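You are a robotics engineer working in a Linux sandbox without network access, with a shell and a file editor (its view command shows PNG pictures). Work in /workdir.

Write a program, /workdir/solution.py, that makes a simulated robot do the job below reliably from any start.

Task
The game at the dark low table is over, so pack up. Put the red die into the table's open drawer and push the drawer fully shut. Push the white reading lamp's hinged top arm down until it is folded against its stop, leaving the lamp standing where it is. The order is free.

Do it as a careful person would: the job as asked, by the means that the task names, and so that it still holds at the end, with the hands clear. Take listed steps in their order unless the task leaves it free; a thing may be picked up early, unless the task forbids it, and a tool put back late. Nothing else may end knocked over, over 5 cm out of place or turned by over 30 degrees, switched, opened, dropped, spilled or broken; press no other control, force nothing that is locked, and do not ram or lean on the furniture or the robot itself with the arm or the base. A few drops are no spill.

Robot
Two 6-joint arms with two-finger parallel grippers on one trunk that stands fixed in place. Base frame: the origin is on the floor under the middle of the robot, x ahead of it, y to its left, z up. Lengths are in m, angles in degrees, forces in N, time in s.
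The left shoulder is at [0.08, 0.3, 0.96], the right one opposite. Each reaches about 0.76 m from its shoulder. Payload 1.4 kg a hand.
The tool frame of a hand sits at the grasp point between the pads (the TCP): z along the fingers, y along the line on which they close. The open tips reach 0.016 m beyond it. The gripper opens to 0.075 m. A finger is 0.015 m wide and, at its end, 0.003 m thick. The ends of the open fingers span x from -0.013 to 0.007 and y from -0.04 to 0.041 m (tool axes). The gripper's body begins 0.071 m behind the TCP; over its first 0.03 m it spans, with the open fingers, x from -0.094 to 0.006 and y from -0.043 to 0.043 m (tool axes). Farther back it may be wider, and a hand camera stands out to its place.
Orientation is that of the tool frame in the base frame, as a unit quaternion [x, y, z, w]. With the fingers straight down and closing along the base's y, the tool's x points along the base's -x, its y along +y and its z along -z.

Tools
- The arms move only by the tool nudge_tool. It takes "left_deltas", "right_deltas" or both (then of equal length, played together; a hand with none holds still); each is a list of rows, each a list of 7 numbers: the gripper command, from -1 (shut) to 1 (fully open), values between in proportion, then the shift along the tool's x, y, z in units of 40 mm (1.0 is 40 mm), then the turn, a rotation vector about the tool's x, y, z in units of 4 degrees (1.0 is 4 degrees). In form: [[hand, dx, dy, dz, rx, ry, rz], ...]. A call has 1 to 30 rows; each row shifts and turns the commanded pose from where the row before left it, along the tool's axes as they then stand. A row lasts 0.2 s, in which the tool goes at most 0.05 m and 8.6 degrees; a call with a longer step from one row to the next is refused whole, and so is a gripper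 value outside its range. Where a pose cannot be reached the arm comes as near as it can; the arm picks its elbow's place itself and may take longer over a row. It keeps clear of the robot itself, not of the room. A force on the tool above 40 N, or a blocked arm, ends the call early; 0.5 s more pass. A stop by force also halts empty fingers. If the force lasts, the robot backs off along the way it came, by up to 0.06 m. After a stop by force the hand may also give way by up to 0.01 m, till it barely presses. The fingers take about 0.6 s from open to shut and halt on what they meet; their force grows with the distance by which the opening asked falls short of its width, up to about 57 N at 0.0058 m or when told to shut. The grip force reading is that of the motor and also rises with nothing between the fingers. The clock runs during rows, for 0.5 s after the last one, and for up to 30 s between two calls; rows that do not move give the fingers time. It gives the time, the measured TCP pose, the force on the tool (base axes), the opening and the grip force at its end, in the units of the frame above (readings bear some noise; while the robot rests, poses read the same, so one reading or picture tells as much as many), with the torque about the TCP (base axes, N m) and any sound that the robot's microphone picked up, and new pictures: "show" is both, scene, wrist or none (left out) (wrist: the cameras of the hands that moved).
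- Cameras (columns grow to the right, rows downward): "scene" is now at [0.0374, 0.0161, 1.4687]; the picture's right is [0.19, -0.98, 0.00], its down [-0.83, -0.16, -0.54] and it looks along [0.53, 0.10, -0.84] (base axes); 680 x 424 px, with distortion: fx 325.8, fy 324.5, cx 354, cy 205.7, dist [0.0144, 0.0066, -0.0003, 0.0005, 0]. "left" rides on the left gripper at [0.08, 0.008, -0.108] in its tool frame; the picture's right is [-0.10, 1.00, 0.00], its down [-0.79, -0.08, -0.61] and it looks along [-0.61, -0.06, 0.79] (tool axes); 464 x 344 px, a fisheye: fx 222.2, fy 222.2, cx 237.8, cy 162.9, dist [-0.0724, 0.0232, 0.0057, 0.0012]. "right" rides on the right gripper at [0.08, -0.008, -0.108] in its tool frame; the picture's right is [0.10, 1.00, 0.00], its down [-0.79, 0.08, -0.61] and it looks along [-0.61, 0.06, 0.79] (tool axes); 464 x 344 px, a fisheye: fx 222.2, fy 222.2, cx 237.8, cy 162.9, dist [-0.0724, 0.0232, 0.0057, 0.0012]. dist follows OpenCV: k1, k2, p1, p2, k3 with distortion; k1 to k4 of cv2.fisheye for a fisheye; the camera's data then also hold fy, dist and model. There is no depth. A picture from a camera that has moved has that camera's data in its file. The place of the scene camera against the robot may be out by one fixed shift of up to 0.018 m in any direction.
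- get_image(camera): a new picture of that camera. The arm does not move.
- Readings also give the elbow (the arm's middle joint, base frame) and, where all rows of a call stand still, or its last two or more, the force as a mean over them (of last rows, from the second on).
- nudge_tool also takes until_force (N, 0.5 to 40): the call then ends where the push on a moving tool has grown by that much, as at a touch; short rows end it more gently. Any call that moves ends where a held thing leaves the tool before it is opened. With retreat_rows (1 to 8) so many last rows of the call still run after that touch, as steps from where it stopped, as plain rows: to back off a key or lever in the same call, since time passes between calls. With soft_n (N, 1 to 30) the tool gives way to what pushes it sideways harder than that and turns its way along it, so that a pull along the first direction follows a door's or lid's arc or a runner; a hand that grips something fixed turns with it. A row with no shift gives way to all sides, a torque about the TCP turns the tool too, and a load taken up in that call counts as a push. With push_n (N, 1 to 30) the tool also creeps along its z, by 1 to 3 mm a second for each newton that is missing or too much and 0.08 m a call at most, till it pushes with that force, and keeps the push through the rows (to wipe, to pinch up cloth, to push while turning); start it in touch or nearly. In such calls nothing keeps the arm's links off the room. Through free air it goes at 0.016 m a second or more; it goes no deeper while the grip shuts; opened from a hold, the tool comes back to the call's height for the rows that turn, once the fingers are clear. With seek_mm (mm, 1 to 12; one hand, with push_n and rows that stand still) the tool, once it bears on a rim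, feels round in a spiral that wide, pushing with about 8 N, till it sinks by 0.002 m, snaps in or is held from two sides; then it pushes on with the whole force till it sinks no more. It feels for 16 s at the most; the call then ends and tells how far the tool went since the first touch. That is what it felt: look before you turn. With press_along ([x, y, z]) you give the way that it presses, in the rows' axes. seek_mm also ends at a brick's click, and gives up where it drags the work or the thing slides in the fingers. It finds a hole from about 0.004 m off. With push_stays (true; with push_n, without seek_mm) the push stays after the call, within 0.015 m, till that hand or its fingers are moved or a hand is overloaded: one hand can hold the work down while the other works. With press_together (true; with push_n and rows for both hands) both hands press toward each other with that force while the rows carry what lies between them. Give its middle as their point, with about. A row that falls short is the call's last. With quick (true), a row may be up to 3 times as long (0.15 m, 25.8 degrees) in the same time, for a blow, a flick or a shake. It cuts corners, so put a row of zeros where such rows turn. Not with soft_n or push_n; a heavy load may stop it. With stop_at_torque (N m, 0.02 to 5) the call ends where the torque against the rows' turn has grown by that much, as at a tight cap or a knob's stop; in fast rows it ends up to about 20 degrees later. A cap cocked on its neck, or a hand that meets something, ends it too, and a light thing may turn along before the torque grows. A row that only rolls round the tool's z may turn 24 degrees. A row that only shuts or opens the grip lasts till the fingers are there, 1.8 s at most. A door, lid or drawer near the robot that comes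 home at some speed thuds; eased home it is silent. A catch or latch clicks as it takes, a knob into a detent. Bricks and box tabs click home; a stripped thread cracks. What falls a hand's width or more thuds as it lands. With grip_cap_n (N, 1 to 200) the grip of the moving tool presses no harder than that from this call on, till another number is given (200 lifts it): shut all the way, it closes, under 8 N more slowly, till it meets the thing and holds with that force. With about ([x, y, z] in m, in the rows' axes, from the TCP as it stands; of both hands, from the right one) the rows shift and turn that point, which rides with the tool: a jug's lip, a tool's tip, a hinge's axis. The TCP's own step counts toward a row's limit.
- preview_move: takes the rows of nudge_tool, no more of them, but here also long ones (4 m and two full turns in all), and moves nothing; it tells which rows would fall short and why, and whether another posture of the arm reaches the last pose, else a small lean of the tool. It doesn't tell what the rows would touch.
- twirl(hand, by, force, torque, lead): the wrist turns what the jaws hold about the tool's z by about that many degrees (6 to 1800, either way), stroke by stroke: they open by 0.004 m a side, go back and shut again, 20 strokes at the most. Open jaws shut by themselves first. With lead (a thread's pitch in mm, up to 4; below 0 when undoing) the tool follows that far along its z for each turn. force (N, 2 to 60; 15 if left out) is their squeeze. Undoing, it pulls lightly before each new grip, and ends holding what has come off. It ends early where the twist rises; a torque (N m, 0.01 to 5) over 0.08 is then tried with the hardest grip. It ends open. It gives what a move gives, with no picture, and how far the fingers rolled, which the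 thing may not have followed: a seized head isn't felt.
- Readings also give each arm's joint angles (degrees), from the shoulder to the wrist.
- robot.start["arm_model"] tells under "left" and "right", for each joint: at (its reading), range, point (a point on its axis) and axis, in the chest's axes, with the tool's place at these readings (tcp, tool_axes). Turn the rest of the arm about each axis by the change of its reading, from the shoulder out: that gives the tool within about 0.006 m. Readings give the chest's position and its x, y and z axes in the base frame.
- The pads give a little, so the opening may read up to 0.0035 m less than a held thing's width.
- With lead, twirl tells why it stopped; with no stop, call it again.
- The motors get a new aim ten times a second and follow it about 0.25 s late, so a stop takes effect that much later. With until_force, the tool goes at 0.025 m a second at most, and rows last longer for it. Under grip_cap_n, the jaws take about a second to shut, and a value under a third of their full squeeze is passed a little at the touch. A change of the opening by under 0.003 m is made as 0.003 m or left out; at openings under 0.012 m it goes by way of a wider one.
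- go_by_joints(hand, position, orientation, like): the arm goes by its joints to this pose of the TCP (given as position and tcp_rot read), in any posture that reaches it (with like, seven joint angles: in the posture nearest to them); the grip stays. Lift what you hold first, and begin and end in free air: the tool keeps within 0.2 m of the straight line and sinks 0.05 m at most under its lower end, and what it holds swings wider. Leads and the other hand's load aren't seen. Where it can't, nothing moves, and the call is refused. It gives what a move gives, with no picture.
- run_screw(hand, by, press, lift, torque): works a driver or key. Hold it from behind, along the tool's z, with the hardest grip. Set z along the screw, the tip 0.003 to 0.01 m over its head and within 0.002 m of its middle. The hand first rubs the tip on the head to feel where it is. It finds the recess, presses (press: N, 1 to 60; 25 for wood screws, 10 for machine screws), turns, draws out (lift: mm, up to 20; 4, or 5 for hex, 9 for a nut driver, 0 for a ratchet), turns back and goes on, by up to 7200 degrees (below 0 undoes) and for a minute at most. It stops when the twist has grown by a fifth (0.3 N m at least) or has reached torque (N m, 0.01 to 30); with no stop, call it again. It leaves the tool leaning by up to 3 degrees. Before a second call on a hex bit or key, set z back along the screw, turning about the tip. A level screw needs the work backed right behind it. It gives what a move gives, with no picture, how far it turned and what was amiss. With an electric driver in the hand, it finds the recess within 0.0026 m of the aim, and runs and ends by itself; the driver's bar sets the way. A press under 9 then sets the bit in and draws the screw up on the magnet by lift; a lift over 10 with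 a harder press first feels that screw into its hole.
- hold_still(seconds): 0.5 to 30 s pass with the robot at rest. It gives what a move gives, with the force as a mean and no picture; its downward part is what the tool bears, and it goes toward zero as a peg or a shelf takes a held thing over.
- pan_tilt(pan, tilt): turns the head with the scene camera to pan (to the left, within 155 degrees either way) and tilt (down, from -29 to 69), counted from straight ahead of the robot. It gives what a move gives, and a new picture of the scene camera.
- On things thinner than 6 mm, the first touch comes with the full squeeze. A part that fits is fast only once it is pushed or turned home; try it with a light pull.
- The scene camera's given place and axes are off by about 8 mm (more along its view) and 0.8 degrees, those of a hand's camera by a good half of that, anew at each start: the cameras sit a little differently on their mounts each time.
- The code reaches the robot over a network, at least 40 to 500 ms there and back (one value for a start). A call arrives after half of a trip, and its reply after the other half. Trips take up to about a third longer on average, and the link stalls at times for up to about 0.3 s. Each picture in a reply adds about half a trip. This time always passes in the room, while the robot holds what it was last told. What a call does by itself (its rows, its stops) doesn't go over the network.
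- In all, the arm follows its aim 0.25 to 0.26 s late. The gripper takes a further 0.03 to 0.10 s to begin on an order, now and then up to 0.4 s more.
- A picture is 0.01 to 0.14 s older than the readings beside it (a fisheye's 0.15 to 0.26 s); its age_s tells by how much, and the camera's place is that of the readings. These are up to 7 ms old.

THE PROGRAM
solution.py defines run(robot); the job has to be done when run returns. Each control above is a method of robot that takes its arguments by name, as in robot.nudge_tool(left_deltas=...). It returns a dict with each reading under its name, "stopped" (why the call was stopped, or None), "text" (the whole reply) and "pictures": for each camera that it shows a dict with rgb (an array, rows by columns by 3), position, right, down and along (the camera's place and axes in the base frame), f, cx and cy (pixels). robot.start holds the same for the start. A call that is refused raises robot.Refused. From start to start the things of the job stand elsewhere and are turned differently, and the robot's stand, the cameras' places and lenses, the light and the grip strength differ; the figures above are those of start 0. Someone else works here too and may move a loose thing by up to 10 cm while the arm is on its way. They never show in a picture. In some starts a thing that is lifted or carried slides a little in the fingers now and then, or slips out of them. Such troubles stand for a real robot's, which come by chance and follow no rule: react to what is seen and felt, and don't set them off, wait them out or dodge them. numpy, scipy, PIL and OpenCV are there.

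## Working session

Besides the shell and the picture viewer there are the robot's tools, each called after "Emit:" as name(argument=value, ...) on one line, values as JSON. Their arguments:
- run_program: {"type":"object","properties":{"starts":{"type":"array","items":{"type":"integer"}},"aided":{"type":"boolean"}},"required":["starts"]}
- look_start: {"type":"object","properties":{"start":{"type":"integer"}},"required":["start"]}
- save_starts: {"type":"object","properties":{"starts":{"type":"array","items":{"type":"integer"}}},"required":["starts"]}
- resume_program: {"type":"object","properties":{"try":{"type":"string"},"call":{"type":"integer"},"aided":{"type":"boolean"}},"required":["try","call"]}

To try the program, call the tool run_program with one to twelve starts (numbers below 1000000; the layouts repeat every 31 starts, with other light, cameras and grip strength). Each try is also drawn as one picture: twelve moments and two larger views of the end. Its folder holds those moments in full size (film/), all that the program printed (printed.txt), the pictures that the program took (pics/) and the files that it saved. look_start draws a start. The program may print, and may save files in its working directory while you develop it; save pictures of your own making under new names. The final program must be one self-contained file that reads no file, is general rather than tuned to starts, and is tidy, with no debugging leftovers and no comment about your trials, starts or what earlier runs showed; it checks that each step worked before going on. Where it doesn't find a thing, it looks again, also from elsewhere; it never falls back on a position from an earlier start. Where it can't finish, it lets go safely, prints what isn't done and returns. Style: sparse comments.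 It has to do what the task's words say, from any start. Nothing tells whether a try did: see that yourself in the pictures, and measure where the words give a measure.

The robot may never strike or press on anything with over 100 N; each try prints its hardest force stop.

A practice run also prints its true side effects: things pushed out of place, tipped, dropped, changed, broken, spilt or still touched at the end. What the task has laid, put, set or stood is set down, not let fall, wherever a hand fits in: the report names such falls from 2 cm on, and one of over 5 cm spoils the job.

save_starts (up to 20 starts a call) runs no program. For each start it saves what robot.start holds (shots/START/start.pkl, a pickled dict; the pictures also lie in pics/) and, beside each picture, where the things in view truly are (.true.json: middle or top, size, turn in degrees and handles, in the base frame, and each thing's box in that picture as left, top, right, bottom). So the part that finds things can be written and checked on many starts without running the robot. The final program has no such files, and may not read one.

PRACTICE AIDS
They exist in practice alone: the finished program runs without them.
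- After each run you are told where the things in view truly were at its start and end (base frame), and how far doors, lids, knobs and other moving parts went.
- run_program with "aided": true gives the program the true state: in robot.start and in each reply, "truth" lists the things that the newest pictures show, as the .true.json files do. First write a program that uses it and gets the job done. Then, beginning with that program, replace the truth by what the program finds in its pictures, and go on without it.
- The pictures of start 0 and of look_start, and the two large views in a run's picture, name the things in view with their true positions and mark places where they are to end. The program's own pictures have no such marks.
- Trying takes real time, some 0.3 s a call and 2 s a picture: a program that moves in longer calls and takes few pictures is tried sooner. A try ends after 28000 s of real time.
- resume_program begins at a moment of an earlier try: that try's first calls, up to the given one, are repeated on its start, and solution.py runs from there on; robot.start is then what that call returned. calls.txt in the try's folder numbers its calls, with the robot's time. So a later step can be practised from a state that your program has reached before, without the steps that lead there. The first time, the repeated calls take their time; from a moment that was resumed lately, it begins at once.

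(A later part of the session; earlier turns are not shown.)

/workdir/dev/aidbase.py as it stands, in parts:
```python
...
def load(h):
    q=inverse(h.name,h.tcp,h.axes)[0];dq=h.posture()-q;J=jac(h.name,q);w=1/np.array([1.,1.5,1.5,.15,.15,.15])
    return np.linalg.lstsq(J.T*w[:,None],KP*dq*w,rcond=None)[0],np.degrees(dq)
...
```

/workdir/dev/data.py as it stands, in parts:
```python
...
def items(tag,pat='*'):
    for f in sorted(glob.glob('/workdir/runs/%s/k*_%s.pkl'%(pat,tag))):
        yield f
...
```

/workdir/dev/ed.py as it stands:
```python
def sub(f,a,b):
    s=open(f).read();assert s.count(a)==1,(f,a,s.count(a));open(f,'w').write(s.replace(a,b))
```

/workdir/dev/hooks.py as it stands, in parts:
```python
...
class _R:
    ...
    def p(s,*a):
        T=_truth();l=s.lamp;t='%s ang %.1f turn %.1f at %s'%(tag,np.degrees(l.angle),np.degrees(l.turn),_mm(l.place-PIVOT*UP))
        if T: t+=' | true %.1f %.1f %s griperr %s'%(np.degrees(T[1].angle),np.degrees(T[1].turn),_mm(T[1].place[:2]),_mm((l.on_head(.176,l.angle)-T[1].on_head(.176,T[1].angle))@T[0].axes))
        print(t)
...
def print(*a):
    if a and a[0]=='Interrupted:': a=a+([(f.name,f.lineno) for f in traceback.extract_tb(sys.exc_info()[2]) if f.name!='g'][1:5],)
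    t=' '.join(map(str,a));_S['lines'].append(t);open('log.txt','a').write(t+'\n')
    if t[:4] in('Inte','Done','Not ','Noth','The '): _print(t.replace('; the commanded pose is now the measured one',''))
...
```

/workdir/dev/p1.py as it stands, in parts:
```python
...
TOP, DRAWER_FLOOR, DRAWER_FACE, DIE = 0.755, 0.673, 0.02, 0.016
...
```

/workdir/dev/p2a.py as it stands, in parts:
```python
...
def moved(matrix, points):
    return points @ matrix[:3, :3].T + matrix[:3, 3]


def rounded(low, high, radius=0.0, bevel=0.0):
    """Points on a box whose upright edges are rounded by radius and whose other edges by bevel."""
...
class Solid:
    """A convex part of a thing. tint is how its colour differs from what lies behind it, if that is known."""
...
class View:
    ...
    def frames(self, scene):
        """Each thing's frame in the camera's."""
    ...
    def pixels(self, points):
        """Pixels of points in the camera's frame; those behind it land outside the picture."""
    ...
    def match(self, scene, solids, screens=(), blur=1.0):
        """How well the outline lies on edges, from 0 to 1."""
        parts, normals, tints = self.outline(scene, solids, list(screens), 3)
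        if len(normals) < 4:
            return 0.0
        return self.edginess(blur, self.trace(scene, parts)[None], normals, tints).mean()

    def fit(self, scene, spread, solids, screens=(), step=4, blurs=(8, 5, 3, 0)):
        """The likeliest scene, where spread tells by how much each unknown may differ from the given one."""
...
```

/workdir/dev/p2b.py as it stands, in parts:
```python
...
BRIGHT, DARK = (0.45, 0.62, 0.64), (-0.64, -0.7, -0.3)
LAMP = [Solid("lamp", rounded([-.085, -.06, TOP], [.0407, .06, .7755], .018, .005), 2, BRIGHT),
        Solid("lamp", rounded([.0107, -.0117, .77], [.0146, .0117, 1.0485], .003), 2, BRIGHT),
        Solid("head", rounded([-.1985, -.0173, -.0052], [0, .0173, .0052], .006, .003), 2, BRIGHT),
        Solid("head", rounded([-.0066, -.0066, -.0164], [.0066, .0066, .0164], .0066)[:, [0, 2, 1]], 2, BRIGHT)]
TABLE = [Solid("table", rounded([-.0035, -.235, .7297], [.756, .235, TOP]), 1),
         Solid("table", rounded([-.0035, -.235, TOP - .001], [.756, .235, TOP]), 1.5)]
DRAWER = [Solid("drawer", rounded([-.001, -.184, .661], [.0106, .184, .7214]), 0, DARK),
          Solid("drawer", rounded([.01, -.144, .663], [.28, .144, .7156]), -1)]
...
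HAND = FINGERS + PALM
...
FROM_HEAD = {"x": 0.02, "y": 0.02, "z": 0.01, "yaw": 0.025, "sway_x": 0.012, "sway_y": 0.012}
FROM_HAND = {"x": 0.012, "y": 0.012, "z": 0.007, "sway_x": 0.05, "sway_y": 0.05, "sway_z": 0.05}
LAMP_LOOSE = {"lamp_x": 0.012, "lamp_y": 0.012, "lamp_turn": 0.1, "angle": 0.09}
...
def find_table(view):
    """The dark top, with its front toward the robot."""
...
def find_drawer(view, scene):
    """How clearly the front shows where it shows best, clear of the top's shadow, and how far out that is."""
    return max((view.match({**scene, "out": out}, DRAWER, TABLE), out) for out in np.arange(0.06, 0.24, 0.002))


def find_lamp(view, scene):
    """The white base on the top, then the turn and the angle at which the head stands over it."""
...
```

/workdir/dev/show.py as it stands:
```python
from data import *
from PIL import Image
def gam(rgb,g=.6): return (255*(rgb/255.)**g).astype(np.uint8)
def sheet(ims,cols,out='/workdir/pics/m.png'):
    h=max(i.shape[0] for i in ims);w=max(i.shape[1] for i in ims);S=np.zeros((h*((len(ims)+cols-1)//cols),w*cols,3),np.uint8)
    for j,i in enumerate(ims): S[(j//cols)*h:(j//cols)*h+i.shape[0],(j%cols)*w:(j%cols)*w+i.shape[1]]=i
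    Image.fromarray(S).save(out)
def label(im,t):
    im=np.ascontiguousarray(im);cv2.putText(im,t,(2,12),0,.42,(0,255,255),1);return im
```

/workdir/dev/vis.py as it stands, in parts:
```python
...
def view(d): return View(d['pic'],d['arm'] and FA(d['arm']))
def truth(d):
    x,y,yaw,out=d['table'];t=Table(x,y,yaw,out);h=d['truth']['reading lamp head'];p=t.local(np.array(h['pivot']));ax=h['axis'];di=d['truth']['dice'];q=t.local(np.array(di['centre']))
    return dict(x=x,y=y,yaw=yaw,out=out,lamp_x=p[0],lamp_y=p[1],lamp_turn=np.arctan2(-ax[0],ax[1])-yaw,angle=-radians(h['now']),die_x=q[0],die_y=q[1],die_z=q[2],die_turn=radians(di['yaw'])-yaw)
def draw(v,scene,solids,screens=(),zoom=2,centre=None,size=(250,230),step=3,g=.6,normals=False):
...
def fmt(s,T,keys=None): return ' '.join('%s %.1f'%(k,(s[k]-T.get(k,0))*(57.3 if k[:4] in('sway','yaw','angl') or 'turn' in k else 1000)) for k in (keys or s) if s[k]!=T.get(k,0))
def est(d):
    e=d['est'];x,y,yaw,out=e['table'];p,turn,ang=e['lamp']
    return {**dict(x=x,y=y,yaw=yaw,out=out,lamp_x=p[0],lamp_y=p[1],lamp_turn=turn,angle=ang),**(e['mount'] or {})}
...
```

View /workdir/pics/m.png

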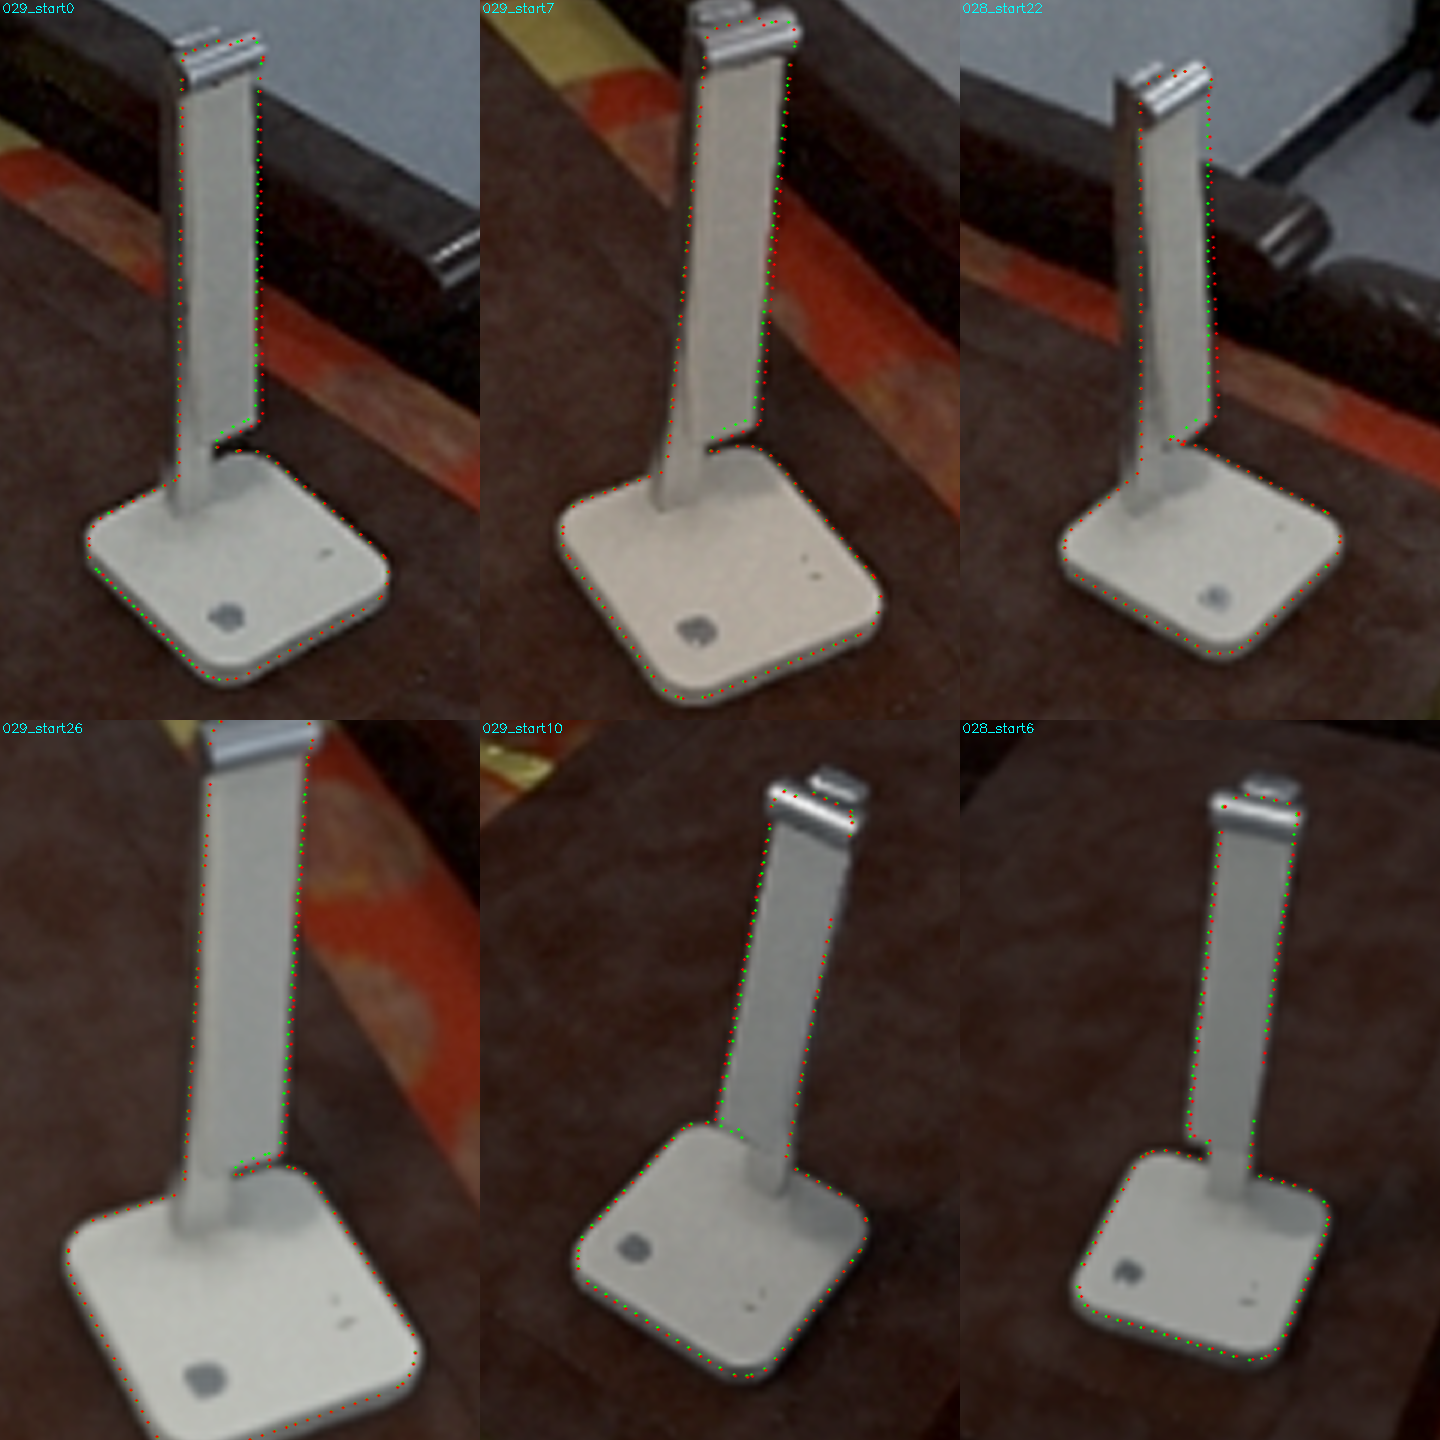

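```bash
cd /workdir/dev; grep "^table\|^die" ../runs/029_start10/log.txt | cut -c1-100; cat > h17.py <<'E'
from vis import *
run='029_start10'
d=get(list(items('seelamp',run))[0]);v=view(d);T=truth(d);s=d['est']['seen'];print(fmt(s,T))
a=draw(v,s,TABLE+DRAWER+LAMP,zoom=3,size=(280,260),step=5,centre=v.pixels(moved(v.frames(s)['table'],np.array([.08,0,.75]))))
d=get(list(items('sighttable',run))[0]);v=view(d);T=truth(d);s=est(d);print(fmt(s,T));r=v.fit(s,FROM_HAND,TABLE+DRAWER+LAMP,HAND);print(fmt(r,T))
sheet([a,draw(v,r,LAMP+TABLE+DRAWER,HAND,zoom=2,centre=np.array([232,172]),size=(420,344),step=5)],2)
E
python3 h17.py
```

```text
table [506, -1] out 111 ('err', [-12, 9, 0], 'yaw -0.1', 120) home False
die [25, 8, 763] ('err', [5, 3, 0]) 
table [496, 10] out 111 ('err', [-26, 10, 0], 'yaw -0.1', 120) home False
die [45, -4, 763] ('err', [5, 2, 0]) ('tcp', [-18, 12, 71])
die [44, -5, 763] ('err', [4, 1, 0]) ('tcp', [1, 1, 73])
die [41, -4, 763] ('err', [1, 2, 0]) ('tcp', [4, 0, 28])
die [38, -4, 763] ('err', [-2, 2, 0]) ('tcp', [3, 1, 3])
die [-41, -60, 681] ('err', [-14, 11, 0]) 
table [496, 10] out 112 ('err', [-27, 9, 0], 'yaw -0.1', 121) home False
table [496, 10] out 0 ('err', [-27, 10, 0], 'yaw -0.1', 0) home False
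table [496, 10] out 0 ('err', [-27, 10, 0], 'yaw -0.1', 0) home True
x -2.0 y 15.3 yaw -0.1 z -8.1 sway_x 0.2 sway_y -0.4 out -9.3 lamp_x 10.1 lamp_y 3.3 lamp_turn 0.3 angle -1.4
x -5.7 y 3.9 yaw -0.1 out -9.3 lamp_x 8.7 lamp_y 3.1 lamp_turn -0.7 angle 1.1 mount_x 0.8 mount_y 0.9 mount_z 1.5
x -11.9 y 25.4 yaw -0.1 out -9.3 lamp_x 8.7 lamp_y 3.1 lamp_turn -0.7 angle 1.1 mount_x 0.8 mount_y 0.9 mount_z 1.5 z 17.5 sway_x -5.4 sway_y -4.0 sway_z 1.7
```

View /workdir/pics/m.png

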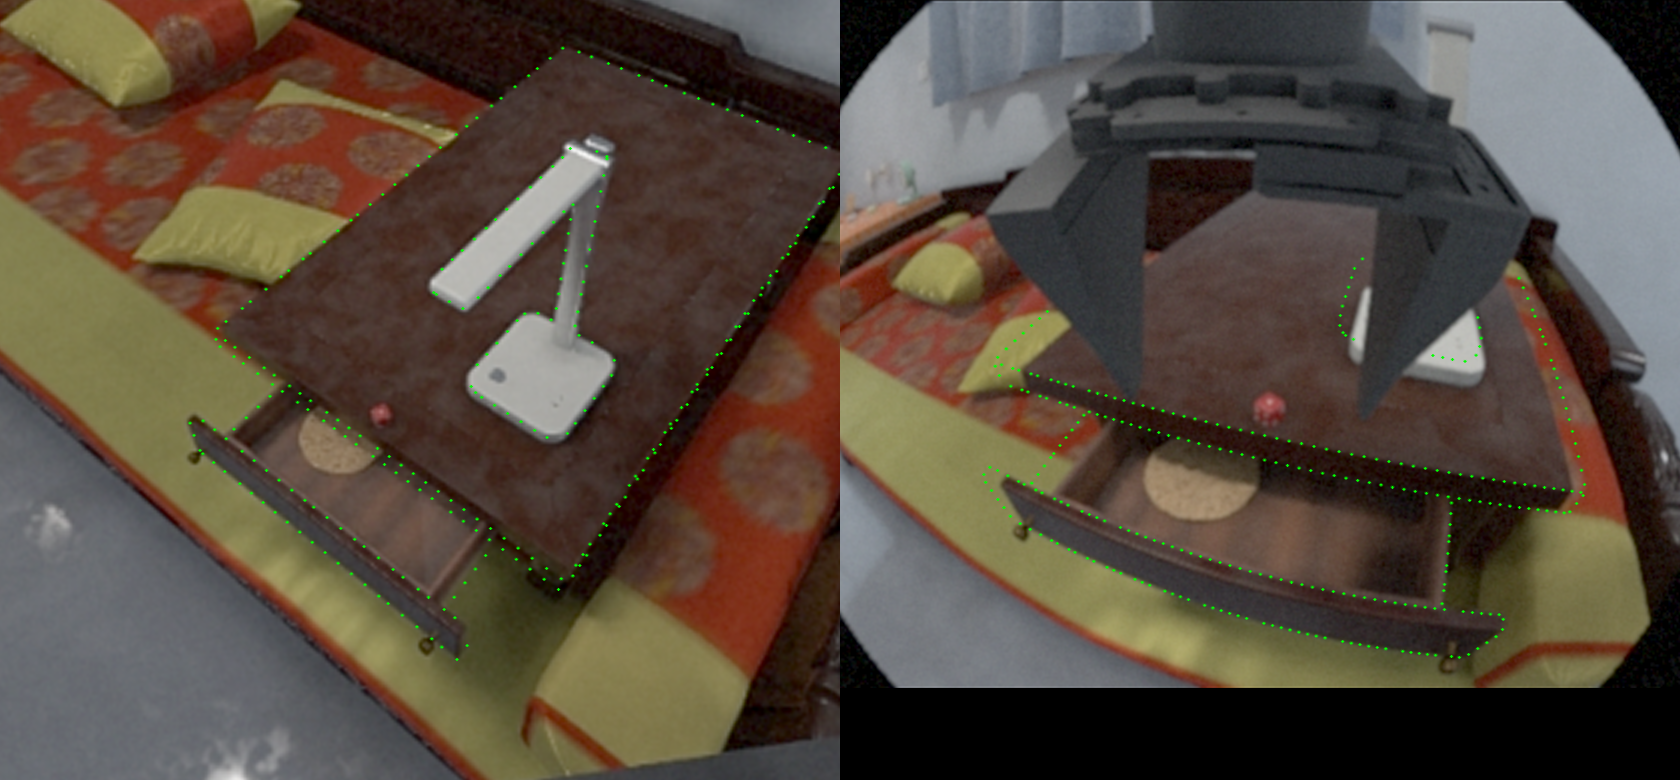

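```bash
cd /workdir/dev; cat > h18.py <<'E'
from vis import *
import vis,sys
from multiprocessing import Pool
D2=(-.58,-.58,-.58)
slab=lambda t=(0,0,0):Solid("table", rounded([-.0035, -.235, .7297], [.756, .235, TOP]), 1,t)
face=lambda t:Solid("table", rounded([-.0035, -.235, .7297], [-.003, .235, TOP]), 1.5,t)
VT={'old':TABLE,'face':[slab(),face(D2)],'faceD':[slab(),face(DARK)],'both':[slab(DARK),face(D2)]}
def job(f):
    d=get(f);v=view(d);T=truth(d);t=find_table(v);out={}
    for k,TB in VT.items():
        vis.TABLE=TB
        s=v.fit(t,FROM_HEAD,TB);s=find_lamp(v,{**s,'out':find_drawer(v,s)[1]});s=v.fit(s,{**FROM_HEAD,**LAMP_LOOSE,'out':.015},LAMP+TB+DRAWER)
        out[k]=[1000*(s[x]-T[x]) for x in('out','lamp_x','lamp_y')]+[np.degrees(s[x]-T[x]) for x in('yaw','angle')]+[100*v.match(s,TB,LAMP),100*v.match(s,DRAWER,TB)]
    return d['name'],out
fs={f.split('/')[-2].split('_')[1]+f.split('_')[-1]:f for f in list(items('first'))+list(items('survey'))}
with Pool(2) as p: R=p.map(job,list(fs.values()))
for n,o in R:
    if max(max(abs(np.array(x[:3]))) for x in o.values())>5: print(n[:12],' | '.join(' '.join('%3.0f'%y for y in x[:3]) for x in o.values()))
for k in VT:
    a=np.array([o[k] for n,o in R]);print(k,len(a),'mean',a.mean(0).round(1),'sd',a.std(0).round(1),'max',abs(a).max(0)[:5].round(1),'min',a.min(0)[5:].round())
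E
time OMP_NUM_THREADS=1 OPENBLAS_NUM_THREADS=1 python3 h18.py
```

```text
018_start10/ -10  11   3 |   0   1   2 |   0   1   2 |  -4  -4  24
018_start15/   1   2   1 |   0   3   1 |   0   3   1 |  -3  -6  10
018_start21/   1   0   1 |   1   1   1 |   1   1   1 |  -3  -4  15
018_start27/   0  -3   1 |  -1  -3   1 |  -1  -2   1 |  -4  -7  10
018_start6/k  -0   1   2 |  -1   2   1 |  -1   2   1 |  -5  -3  17
025_start14/  -0   2   2 |  -1   5   2 |  -1   5   2 |  -5  -9  15
019_start17/  -9  10   3 |   0   1   2 |   0   1   2 |  -4  -4  21
024_start22/   0   1  -3 |   2   5   0 |   2   5   1 |  -2  -5 -10
019_start28/  -9  11   1 |   1   1   1 |   1   1   1 |  -3  -2  15
027_start14/  -0   2   3 |  -1   4   2 |  -1   3   2 |  -5  -8  16
028_start22/   0   0  -3 |   1   1  -3 |   2   4  -0 |  -1  -4 -10
028_start27/   0   1   1 |  -0   2   1 |  -0   2   1 |  -4  -3  12
028_start6/k   0   1   2 |  -0   3   2 |  -0   3   2 |  -5  -6  19
029_start10/  -9  10   3 |   0   1   2 |   0   1   2 |  -4  -8  23
029_start15/   1   1   0 |   1   2   0 |   1   2   0 |  -3  -1  12
029_start21/   1  -0   1 |   1   1   1 |   1   1   1 |  -3  -2  15
029_start28/   1  -0   1 |   1   0   1 |   1   0   1 |  -3  -3  15
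old 35 mean [-0.1  0.9 -0.7  0.  -0.1 60.1 62.7] sd [3.4 3.7 2.2 0.4 0.8 3.5 6.4] max [ 9.5 11.2  4.8  0.7  2.1] min [54. 44.]
face 35 mean [ 0.6  0.9 -0.5  0.1 -0.  56.2 63.1] sd [0.8 1.5 1.7 0.4 0.6 3.  6.2] max [1.8 4.6 3.9 0.7 2.5] min [51. 44.]
faceD 35 mean [ 0.6  1.  -0.4  0.1 -0.  55.6 63.1] sd [0.8 1.5 1.6 0.4 0.7 3.  6.1] max [1.8 4.6 3.9 0.7 2.5] min [51. 44.]
both 35 mean [-1.3 -1.6  5.3 -0.   1.1 37.4 59.8] sd [2.4 3.5 9.7 0.4 2.  3.6 6.7] max [ 5.3  8.5 23.6  0.8  7.8] min [30. 44.]
real	4m3.352s
user	6m58.052s
sys	0m6.732s
```

```bash
cd /workdir/dev; python3 - <<'E'
from ed import *
sub('p2b.py','''         Solid("table", rounded([-.0035, -.235, TOP - .001], [.756, .235, TOP]), 1.5)]''','''         Solid("table", rounded([-.0035, -.235, .7297], [-.003, .235, TOP]), 1.5, DARK)]''')
E
cat > h19.py <<'E'
from vis import *
import vis,sys,os
from multiprocessing import Pool
def job(run):
    f=(list(items('first',run))+list(items('survey',run)))[0]
    d=get(f);v=view(d);t=find_table(v);s=v.fit(t,FROM_HEAD,TABLE);s=find_lamp(v,{**s,'out':find_drawer(v,s)[1]});s=v.fit(s,{**FROM_HEAD,**LAMP_LOOSE,'out':.015},LAMP+TABLE+DRAWER)
    return run,s
S=pickle.load(open('seen.pkl','rb')) if os.path.exists('seen.pkl') else {}
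runs=[r for r in sorted({f.split('/')[-2] for f in list(items('first'))+list(items('survey'))}) if r not in S]
with Pool(2) as p: S.update(p.map(job,runs))
pickle.dump(S,open('seen.pkl','wb'))
E
cat > h20.py <<'E'
from vis import *
import vis,sys,os
from multiprocessing import Pool
S=pickle.load(open('seen.pkl','rb'))
base=lambda lo,g=0,bev=.001:Solid("lamp", rounded([-.085+g, -.06+g, lo], [.0407-g, .06-g, .7755], .018, bev), 2, BRIGHT)
pole=lambda a,b:Solid("lamp", rounded([a, -.0117, .77], [b, .0117, 1.0485], .001), 2, BRIGHT)
V=eval(sys.argv[1])
def job(run):
    f=(list(items('first',run))+list(items('survey',run)))[0];v0=view(get(f));out=[]
    gs=[get(g) for g in list(items('lamp',run))+list(items('seelamp',run))]
    gs=[g for g in gs if g['truth']['reading lamp head']['now']<-78][:2]
    vs=[view(g) for g in gs]
    for k,L in V.items():
        s=v0.fit(S[run],{**FROM_HEAD,**LAMP_LOOSE,'out':.015},L+TABLE+DRAWER,blurs=(2,0))
        for g,v in zip(gs,vs):
            T=truth(g);r=v.fit({**s,'angle':radians(84)},LAMP_LOOSE,L,blurs=(5,3,0))
            out.append((k,round(np.degrees(T['yaw'])/45),np.degrees(r['angle']-T['angle']),1000*(r['lamp_x']-T['lamp_x']),1000*(r['lamp_y']-T['lamp_y']),v.match(r,L)))
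    return out
runs={r.split('_')[1]:r for r in S}
with Pool(2) as p: R=sum(p.map(job,list(runs.values())),[])
for k in V:
    line=k
    for y in(-1,0,1):
        a=np.array([r[2:] for r in R if r[0]==k and r[1]==y]);line+=' | n%d ang %.1f±%.1f [%.1f %.1f] x %.1f y %.1f m%.2f'%(len(a),a[:,0].mean(),a[:,0].std(),a[:,0].min(),a[:,0].max(),a[:,1].mean(),a[:,2].mean(),a[:,3].min())
    print(line)
E
export OMP_NUM_THREADS=1 OPENBLAS_NUM_THREADS=1; time python3 h19.py; time python3 h20.py "{'A':LAMP,'B':[base(.773)]+LAMP[2:],'C':[base(.773)]+LAMP[1:],'D':[LAMP[0]]+LAMP[2:],'E':[base(.765,0,.003)]+LAMP[2:]}"
```

```text
A | n15 ang 0.0±0.6 [-0.7 0.9] x 0.7 y 1.2 m0.74 | n6 ang 0.6±0.3 [0.2 1.0] x -0.0 y -1.3 m0.77 | n15 ang 1.6±0.2 [1.2 2.0] x -0.7 y -2.1 m0.64
B | n15 ang 0.8±0.3 [0.1 1.5] x -5.4 y -1.1 m0.70 | n6 ang 1.5±0.5 [0.8 2.1] x -5.7 y 2.2 m0.72 | n15 ang 1.1±0.5 [0.6 2.1] x -4.3 y 4.0 m0.66
C | n15 ang 0.9±0.2 [0.5 1.2] x -5.7 y -0.7 m0.77 | n6 ang 1.7±0.3 [1.3 2.1] x -6.4 y 1.5 m0.76 | n15 ang 2.1±0.2 [1.5 2.4] x -7.2 y 3.0 m0.66
D | n15 ang 0.1±0.8 [-1.2 1.5] x 1.2 y 1.0 m0.74 | n6 ang 0.5±0.4 [-0.1 1.0] x 0.7 y -0.7 m0.74 | n15 ang 1.1±0.5 [0.2 2.0] x 0.9 y -0.8 m0.65
E | n15 ang 0.5±0.5 [-0.0 1.6] x -2.5 y -0.2 m0.74 | n6 ang 1.1±0.5 [0.5 1.7] x -2.8 y 0.8 m0.75 | n15 ang 1.0±0.5 [0.0 1.7] x -1.5 y 2.0 m0.65
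real	1m20.157s
user	2m34.160s
sys	0m2.935s

real	0m28.616s
user	0m51.998s
sys	0m1.409s
```

```bash
cd /workdir/dev; python3 - <<'E'
from ed import *
sub('h20.py','V=eval','''plate=lambda x0,x1,y,lo:Solid("lamp", rounded([x0, -y, lo], [x1, y, .7755], .018, .001), 2, BRIGHT)
head=lambda L,w,z0,z1:Solid("head", rounded([-L, -w, z0], [0, w, z1], .006, .001), 2, BRIGHT)
H=LAMP[3]
V=eval''')
E
export OMP_NUM_THREADS=1 OPENBLAS_NUM_THREADS=1; time python3 h20.py "{'a':[plate(-.088,.038,.06,.773),LAMP[2],H],'b':[plate(-.09,.035,.06,.773),LAMP[2],H],'c':[plate(-.088,.038,.06,.773),head(.1985,.017,.002,.005),H],'d':[plate(-.088,.038,.06,.773),head(.2,.017,-.005,.005),H],'e':[plate(-.088,.038,.06,.773),head(.1985,.016,-.004,.004),H],'f':[plate(-.088,.038,.06,.773),LAMP[2]],'g':[plate(-.087,.039,.06,.769),head(.1985,.016,-.004,.004),H],'h':[LAMP[0],head(.1985,.016,-.004,.004),H]}"
```

```text
a | n15 ang 0.1±0.3 [-0.4 0.8] x -2.7 y -0.9 m0.74 | n6 ang 0.9±0.5 [0.2 1.5] x -3.2 y 1.9 m0.73 | n15 ang 0.5±0.5 [-0.8 1.3] x -1.9 y 3.9 m0.64
b | n15 ang -0.4±0.3 [-1.0 0.3] x -0.8 y -0.7 m0.74 | n6 ang 0.2±0.5 [-0.5 0.8] x -1.1 y 1.6 m0.73 | n15 ang 0.1±0.5 [-1.2 0.7] x -0.4 y 3.3 m0.67
c | n15 ang 0.5±0.5 [-0.3 1.4] x -2.6 y -0.9 m0.71 | n6 ang 1.4±0.5 [0.7 2.1] x -3.3 y 1.7 m0.69 | n15 ang 0.8±0.4 [0.0 1.4] x -1.8 y 3.3 m0.58
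d | n15 ang 0.1±0.4 [-0.3 0.8] x -2.7 y -0.8 m0.74 | n6 ang 1.1±0.4 [0.5 1.6] x -3.1 y 1.6 m0.72 | n15 ang 0.9±0.7 [-1.0 1.6] x -2.1 y 3.8 m0.65
e | n15 ang -0.3±0.8 [-2.3 0.6] x -2.9 y -0.9 m0.70 | n6 ang 0.9±0.5 [0.3 1.5] x -3.4 y 1.6 m0.71 | n15 ang 0.5±0.5 [-0.3 1.3] x -2.3 y 3.4 m0.64
f | n15 ang 0.3±0.3 [-0.2 0.9] x -3.1 y -0.9 m0.70 | n6 ang 0.8±0.5 [0.2 1.3] x -3.4 y 2.0 m0.71 | n15 ang 0.6±0.5 [-0.8 1.1] x -2.2 y 4.1 m0.64
g | n15 ang -0.1±0.9 [-2.2 1.1] x -2.4 y -0.4 m0.73 | n6 ang 0.8±0.5 [0.2 1.5] x -2.6 y 1.0 m0.73 | n15 ang 0.8±0.3 [0.2 1.3] x -2.1 y 2.4 m0.65
h | n15 ang -0.5±1.3 [-3.3 1.4] x 0.9 y 1.0 m0.72 | n6 ang 0.1±0.4 [-0.3 0.6] x 0.5 y -0.9 m0.71 | n15 ang 0.7±0.3 [0.2 1.3] x 0.6 y -1.2 m0.63
real	0m44.468s
user	1m22.087s
sys	0m1.796s
```

```bash
cd /workdir/dev && wc -l p1.py p2a.py p2b.py p3.py p4.py hooks.py mk.sh && cat mk.sh && cat p1.py
```

```text
  352 p1.py
  204 p2a.py
  208 p2b.py
  153 p3.py
  252 p4.py
   76 hooks.py
    2 mk.sh
 1247 total
#!/bin/bash
cd /workdir/dev; cat p1.py p2a.py p2b.py p3.py p4.py $1 > ../solution.py; python3 -c "import ast;ast.parse(open('/workdir/solution.py').read())"; wc ../solution.py
"""Pack up the low table: fold the lamp, put the die into the drawer, shut the drawer."""
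from collections import defaultdict
from contextlib import suppress

import cv2
import numpy as np
from numpy import radians
from scipy.sparse.csgraph import dijkstra
from scipy.spatial import ConvexHull
from scipy.spatial.transform import Rotation

UP = np.array([0.0, 0.0, 1.0])


class Trouble(Exception):
    pass


def turn_z(angle):
    return Rotation.from_euler("z", angle).as_matrix()


def grid(*ranges):
    return np.stack(np.meshgrid(*ranges, indexing="ij"), -1).reshape(-1, len(ranges))


def cheapest(options):
    options = [option for option in options if np.isfinite(option[0])]
    if not options:
        raise Trouble("no arm reaches it")
    return min(options, key=lambda option: option[0])[1:]


class Box:
    def __init__(self, low, high, origin=np.zeros(3), axes=np.eye(3)):
        self.half = (np.array(high) - low) / 2
        self.centre = origin + axes @ (low + self.half)
        self.axes = axes

    def distance(self, points):
        d = abs((points - self.centre) @ self.axes) - self.half
        return np.linalg.norm(np.maximum(d, 0), axis=-1) + np.minimum(d.max(-1), 0)


# ---- The robot. A posture is (swing, upper arm's elevation, elbow, wrist pitch, wrist yaw, roll).

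SIDE = {"left": 1, "right": -1}
UPPER, FORE, WRIST = 0.264, 0.2523, 0.0738
WRIST_TO_TCP = np.array([0.0433, 0.0, 0.1667])
LOWEST = radians([-140, -22, 6, -69, -80, -112])
HIGHEST = radians([140, 170, 155, 96, 80, 112])
STIFFNESS = np.array([80.0, 80.0, 80.0, 10.0, 10.0, 10.0])
MOST_LAG = 0.089
OPENING = 0.075
TIP = np.array([0.0, 0.0, 0.014])
CAMERA = np.array([0.08, 0.0, -0.108])
TRUNK = [Box([-.2, -.41, 0], [.16, .41, .895]), Box([-.2, -.12, 0], [.1, .12, 1.55])]


def tool_axes(heading, tilt, roll=0.0):
    """Fingers leaning by tilt from straight down toward heading."""
    angles = np.stack(np.broadcast_arrays(heading, np.pi - tilt, roll), -1)
    return Rotation.from_euler("ZYZ", angles).as_matrix()


def forward(hand, q):
    """TCP, tool axes and the points (shoulder, elbow, wrist, hand's root) of postures q."""
    swing, up, bend, pitch, yaw, roll = np.atleast_2d(q).T[..., None]
    out = np.hstack([np.cos(swing), np.sin(swing), 0 * swing])
    left = np.cross(UP, out)

    def ray(angle):
        return out * np.cos(angle) + UP * np.sin(angle)

    shoulder = [0.06, 0.3 * SIDE[hand], 0.96] + 0.02 * out
    elbow = shoulder + UPPER * ray(up)
    wrist = elbow + FORE * ray(up - bend)
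    ahead = ray(up - bend - pitch)
    root = wrist + WRIST * ahead
    z = ahead * np.cos(yaw) + left * np.sin(yaw)
    under = np.cross(left, ahead)
    x = under * np.cos(roll) + np.cross(z, under) * np.sin(roll)
    axes = np.stack([x, np.cross(z, x), z], -1)
    return root + axes @ WRIST_TO_TCP, axes, (shoulder, elbow, wrist, root)


def inverse(hand, tcp, axes):
    """Postures for tool poses; the elbow is straight where they are out of reach."""
    root = np.atleast_2d(tcp - axes @ WRIST_TO_TCP - [0.06, 0.3 * SIDE[hand], 0.96])
    axes = np.broadcast_to(axes, (len(root), 3, 3))
    swing = np.arctan2(root[:, 1], root[:, 0])
    out = np.c_[np.cos(swing), np.sin(swing), 0 * swing]
    left = np.cross(UP, out)
    z = axes[:, :, 2]
    slope = np.arctan2((z * out).sum(1), -z[:, 2]) - np.pi / 2
    a = np.hypot(root[:, 0], root[:, 1]) - 0.02 - WRIST * np.cos(slope)
    b = root[:, 2] - WRIST * np.sin(slope)
    cosine = (a * a + b * b - UPPER ** 2 - FORE ** 2) / (2 * UPPER * FORE)
    bend = np.arccos(np.clip(cosine, -1, 1))
    up = np.arctan2(b, a) + np.arctan2(FORE * np.sin(bend), UPPER + FORE * np.cos(bend))
    under = out * np.sin(slope)[:, None] - UP * np.cos(slope)[:, None]
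    roll = np.arctan2(-(axes[:, :, 1] * under).sum(1), (axes[:, :, 0] * under).sum(1))
    return np.c_[swing, up, bend, up - bend - slope, np.arcsin(np.clip((z * left).sum(1), -1, 1)), roll]


def joint_room(q):
    return np.minimum(q - LOWEST, HIGHEST - q).min(-1)


def give(hand, q, force):
    """How far the soft joints yield in postures q when the fingers push with force."""
    q = np.atleast_2d(q)
    moved = forward(hand, (q[:, None] + 1e-5 * np.eye(6)).reshape(-1, 6))[0].reshape(-1, 6, 3)
    return (moved - forward(hand, q)[0][:, None]) / 1e-5 @ force / STIFFNESS


def loaded(hand, tcp, axes, force):
    """The pose to command so that the soft arm rests at this pose while its fingers push with force."""
    q = inverse(hand, tcp, axes)
    tcps, axes, _ = forward(hand, np.clip(q + give(hand, q, force), LOWEST, HIGHEST))
    return tcps[0], axes[0]


def hand_balls(gap):
    """Balls (x, y, z, radius in the tool frame) that fill the hand, the fingers' ends first."""
    finger = [(0, .002, .012, .004), (-.004, .003, -.002, .008), (-.003, .007, -.02, .01), (-.018, .004, -.022, .01),
              (-.006, .016, -.04, .012), (-.032, .012, -.042, .014), (-.006, .027, -.058, .013),
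              (-.045, .025, -.058, .016), (-.08, .028, -.066, .013)]
    balls = [(x, s * (y + gap / 2), z, r) for x, y, z, r in finger for s in (1, -1)]
    balls += [(x, y, -.086, .018) for x in (-.008, -.044, -.08) for y in (-.03, 0, .03)]
    balls += [(-.043, 0, -.12, .032), (-.082, 0, -.118, .02), (.087, 0, -.119, .022), (.05, 0, -.125, .01),
              (.015, 0, -.13, .012)]
    return np.array(balls)


def clearance(hand, q, gap, boxes, first=0):
    """Least distance of each posture from the boxes, leaving out the balls before first."""
    tcp, axes, (shoulder, elbow, wrist, root) = forward(hand, q)
    balls = hand_balls(gap)[first:]
    links = [root, wrist] + [wrist + s * (elbow - wrist) for s in (.2, .4, .6, .8, 1)] + [(elbow + shoulder) / 2]
    centres = np.concatenate([tcp[:, None] + balls[:, :3] @ axes.transpose(0, 2, 1), np.stack(links, 1)], 1)
    radii = np.r_[balls[:, 3], .05, .05, .04, .04, .04, .045, .055, .04]
    return np.min([(b.distance(centres) - radii).min(1) for b in boxes], 0)


def workable(hand, q, gap, room=0.12):
    return (joint_room(q) > room) & (clearance(hand, q, gap, TRUNK) > 0.008)


def between(a, b, step):
    return np.linspace(a, b, int(abs(b - a).max() / step) + 2)


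def route(hand, start, goal, gap, boxes, margin):
    """Postures from start to goal that keep margin from the boxes (less near the ends if these are closer)."""
    ends = np.minimum(clearance(hand, [start, goal], gap, boxes) - 0.003, margin)
    trunk = min(clearance(hand, [start, goal], gap, TRUNK).min() - 0.003, 0.01)
    tips = forward(hand, [start, goal])[0]

    def free(q):
        near = np.linalg.norm(forward(hand, q)[0][:, None] - tips, axis=-1)
        need = np.minimum((ends + 0.15 * near).min(1), margin)
        return (clearance(hand, q, gap, boxes) > need) & (clearance(hand, q, gap, TRUNK) > trunk)

    rng = np.random.default_rng(0)
    for count in (0, 150, 500):
        nodes = start + rng.uniform(-.1, 1.1, (count, 1)) * (goal - start)
        nodes = nodes + rng.normal([0, .25, 0, 0, 0, 0], [.3, .35, .35, .35, .2, .15], (count, 6))
        nodes = np.clip(nodes, LOWEST + .1, HIGHEST - .1)
        nodes = np.vstack([start, goal, nodes[free(nodes)] if count else nodes])
        cost = np.linalg.norm((nodes[:, None] - nodes) * [1, 1, .7, .5, .4, .3], axis=-1) + 0.1
        passed = set()
        for _ in range(600):
            total, before = dijkstra(cost, indices=0, return_predecessors=True)
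            if np.isinf(total[1]):
                break
            way = [1]
            while way[0] != 0:
                way.insert(0, before[way[0]])
            for a, b in zip(way, way[1:]):
                if (a, b) not in passed and not free(between(nodes[a], nodes[b], .03)).all():
                    cost[a, b] = cost[b, a] = 0
                    break
                passed.add((a, b))
            else:
                return np.vstack([between(nodes[a], nodes[b], .08)[1:] for a, b in zip(way, way[1:])])
    raise Trouble("no free way for the arm")


class Arm:
    def __init__(self, robot, name):
        self.robot, self.name, self.gap = robot, name, OPENING
        self.read(robot.start)
        self.aim = self.tcp, self.axes

    def read(self, reply):
        self.tcp = np.array(reply[self.name + "_position"])
        self.axes = Rotation.from_quat(reply[self.name + "_tcp_rot"]).as_matrix()
        self.width = reply[self.name + "_finger_gap"]
        self.force = np.array(reply[self.name + "_force"])
        self.joints = list(reply[self.name + "_joint angles"])

    def posture(self):
        return inverse(self.name, *self.aim)[0]

    def follow(self, tcps, axes, step=0.035, **options):
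        rows, (place, frame) = [], self.aim
        for tcp, next_frame in zip(tcps, axes):
            turn = Rotation.from_matrix(frame.T @ next_frame).as_rotvec()
            n = int(max(np.linalg.norm(tcp - place) / step, np.linalg.norm(turn) / min(4 * step, 0.14))) + 1
            for _ in range(n):
                shift = frame.T @ (tcp - place) / n
                rows.append(np.r_[2 * self.gap / OPENING - 1, shift / 0.04, np.degrees(turn / n) / 4].tolist())
                frame = frame @ Rotation.from_rotvec(turn / n).as_matrix()
            place = tcp
        for i in range(0, len(rows), 30):
            reply = self.robot.nudge_tool(**{self.name + "_deltas": rows[i:i + 30]}, **options)
            self.read(reply)
            if reply["stopped"] or "out of reach" in reply["text"]:
                self.aim = self.tcp, self.axes
                raise Trouble(reply["stopped"] or "out of the arm's reach")
        self.aim = place, Rotation.from_matrix(frame).as_matrix()

    def reach(self, q, step):
        self.follow(*forward(self.name, np.clip(q, LOWEST, HIGHEST))[:2], step)

    def move(self, tcp, axes=None, step=0.02):
        self.reach(inverse(self.name, tcp, self.aim[1] if axes is None else axes), step)

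    def correct(self, tcp, axes, step=0.01):
        """Turn each joint's command on by what the joint lacks of this place and of half the turn."""
        turn = Rotation.from_matrix(axes @ self.axes.T).as_rotvec()
        wanted = inverse(self.name, tcp, Rotation.from_rotvec(0.5 * turn).as_matrix() @ self.axes)
        self.reach(self.posture() + wanted - inverse(self.name, self.tcp, self.axes), step)

    def settle(self, tcp, axes, within=0.002):
        for _ in range(5):
            if np.linalg.norm(tcp - self.tcp) < within:
                break
            self.correct(tcp, axes)

    def sink(self, tcp, axes, spare=0.02):
        """Lower the tool until it rests on something within spare of tcp, then ease the push."""
        short, slack = 0.0, 0.035
        while short < slack:
            before = self.tcp[2]
            if before < tcp[2] - spare:
                raise Trouble("nothing to rest on")
            step = np.clip(before - tcp[2] - 0.008, 0.006, 0.02)
            self.correct(np.r_[(self.tcp if short else tcp)[:2], before - step], axes)
            short += step - (before - self.tcp[2])
            if before - self.tcp[2] > 0.5 * step:
                short, slack = 0.0, 0.01 if self.tcp[2] < tcp[2] + spare else 0.035
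        self.move(self.aim[0] + (short - 0.002) * UP)
        if self.tcp[2] > tcp[2] + spare:
            raise Trouble("something is in the way")

    def grip(self, gap, force=200):
        self.gap = gap
        for _ in range(2):
            self.follow([self.aim[0]], [self.aim[1]], grip_cap_n=force)

    def travel(self, goal, boxes, margin=0.045):
        goal = np.clip(goal, LOWEST, HIGHEST)
        self.reach(route(self.name, self.posture(), goal, self.gap, boxes, margin), 0.035)

    def rest_posture(self):
        swing = radians(55) * SIDE[self.name]
        place = np.array([.06, .3 * SIDE[self.name], .98]) + turn_z(swing)[:, 0] * .24
        return inverse(self.name, place, tool_axes(swing, 0))[0]

    def stow(self):
        """Draw the hand in toward the shoulder, then swing it out of the view."""
        swing = self.posture()[0]
        self.move(np.array([.06, .3 * SIDE[self.name], .93]) + turn_z(swing)[:, 0] * .2, tool_axes(swing, 0), .03)
        self.reach(between(self.posture(), self.rest_posture(), .12)[1:], 0.035)
        self.restate()

    def restate(self):
        """Give the commanded pose outright, so that the rows that follow start from a known one."""
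        tcp, axes = self.aim
        self.read(self.robot.go_by_joints(hand=self.name, position=tcp.tolist(), like=self.joints,
                                          orientation=Rotation.from_matrix(axes).as_quat().tolist()))

    def picture(self):
        self.read(self.robot.hold_still(seconds=0.5))
        return self.robot.get_image(camera=self.name)["pictures"][self.name]


# ---- The things. The table's frame has its origin under the middle of the top's front edge and x into the table.

TOP, DRAWER_FLOOR, DRAWER_FACE, DIE = 0.755, 0.673, 0.02, 0.016
PIVOT, FOLDED = 1.047, radians(86)


class Table:
    def __init__(self, x, y, yaw, out):
        self.origin, self.yaw, self.out = np.array([x, y, 0.0]), yaw, out

    @property
    def axes(self):
        return turn_z(self.yaw)

    def world(self, points):
        return self.origin + points @ self.axes.T

    def local(self, points):
        return (points - self.origin) @ self.axes

    def boxes(self):
        """The table, and the bed with its cushions and rails around it."""
        spans = [([-.003, -.235, .73], [.76, .235, TOP]), ([.025, -.22, .5], [.74, .22, .73]),
                 ([-.25, -2, 0], [1, 2, .54]), ([-.2, .25, 0], [1, 2, .67]), ([-.2, -2, 0], [1, -.25, .67]),
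                 ([-.22, -2, 0], [1, -.42, .8])]
        return [Box(low, high, self.origin, self.axes) for low, high in spans]

    def drawer_boxes(self):
        spans = [([0, -.185, .66], [.013, .185, .72]), ([0, -.145, .66], [.28, -.13, .715]),
                 ([0, .13, .66], [.28, .145, .715]), ([-.03, .15, .68], [0, .17, .705]),
                 ([-.03, -.17, .68], [0, -.15, .705])]
        face = self.world(np.array([DRAWER_FACE - self.out, 0, 0]))
        return [Box(low, high, face, self.axes) for low, high in spans]


class Lamp:
    """Stands in the table's frame; its own x runs from the level head's end to the hinge."""

    def __init__(self, table, scene):
        self.table, self.place = table, np.array([scene["lamp_x"], scene["lamp_y"], PIVOT])
        self.turn, self.angle = scene["lamp_turn"], scene["angle"]

    @property
    def pivot(self):
        return self.table.world(self.place)

    @property
    def yaw(self):
        return self.table.yaw + self.turn

    def on_head(self, radius, angle):
        return self.pivot - radius * turn_z(self.yaw) @ [np.cos(angle), 0, np.sin(angle)]

    def angle_of(self, point):
        x, _, z = (self.pivot - point) @ turn_z(self.yaw)
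        return np.arctan2(z, x)

    def boxes(self):
        axes = turn_z(self.yaw)
        head = axes @ Rotation.from_euler("y", -self.angle).as_matrix()
        return [Box([-.2, -.019, -.007], [.01, .019, .007], self.pivot, head),
                Box([.005, -.015, -.29], [.025, .015, .01], self.pivot, axes),
                Box([-.092, -.06, -.292], [.038, .06, -.27], self.pivot, axes)]
```

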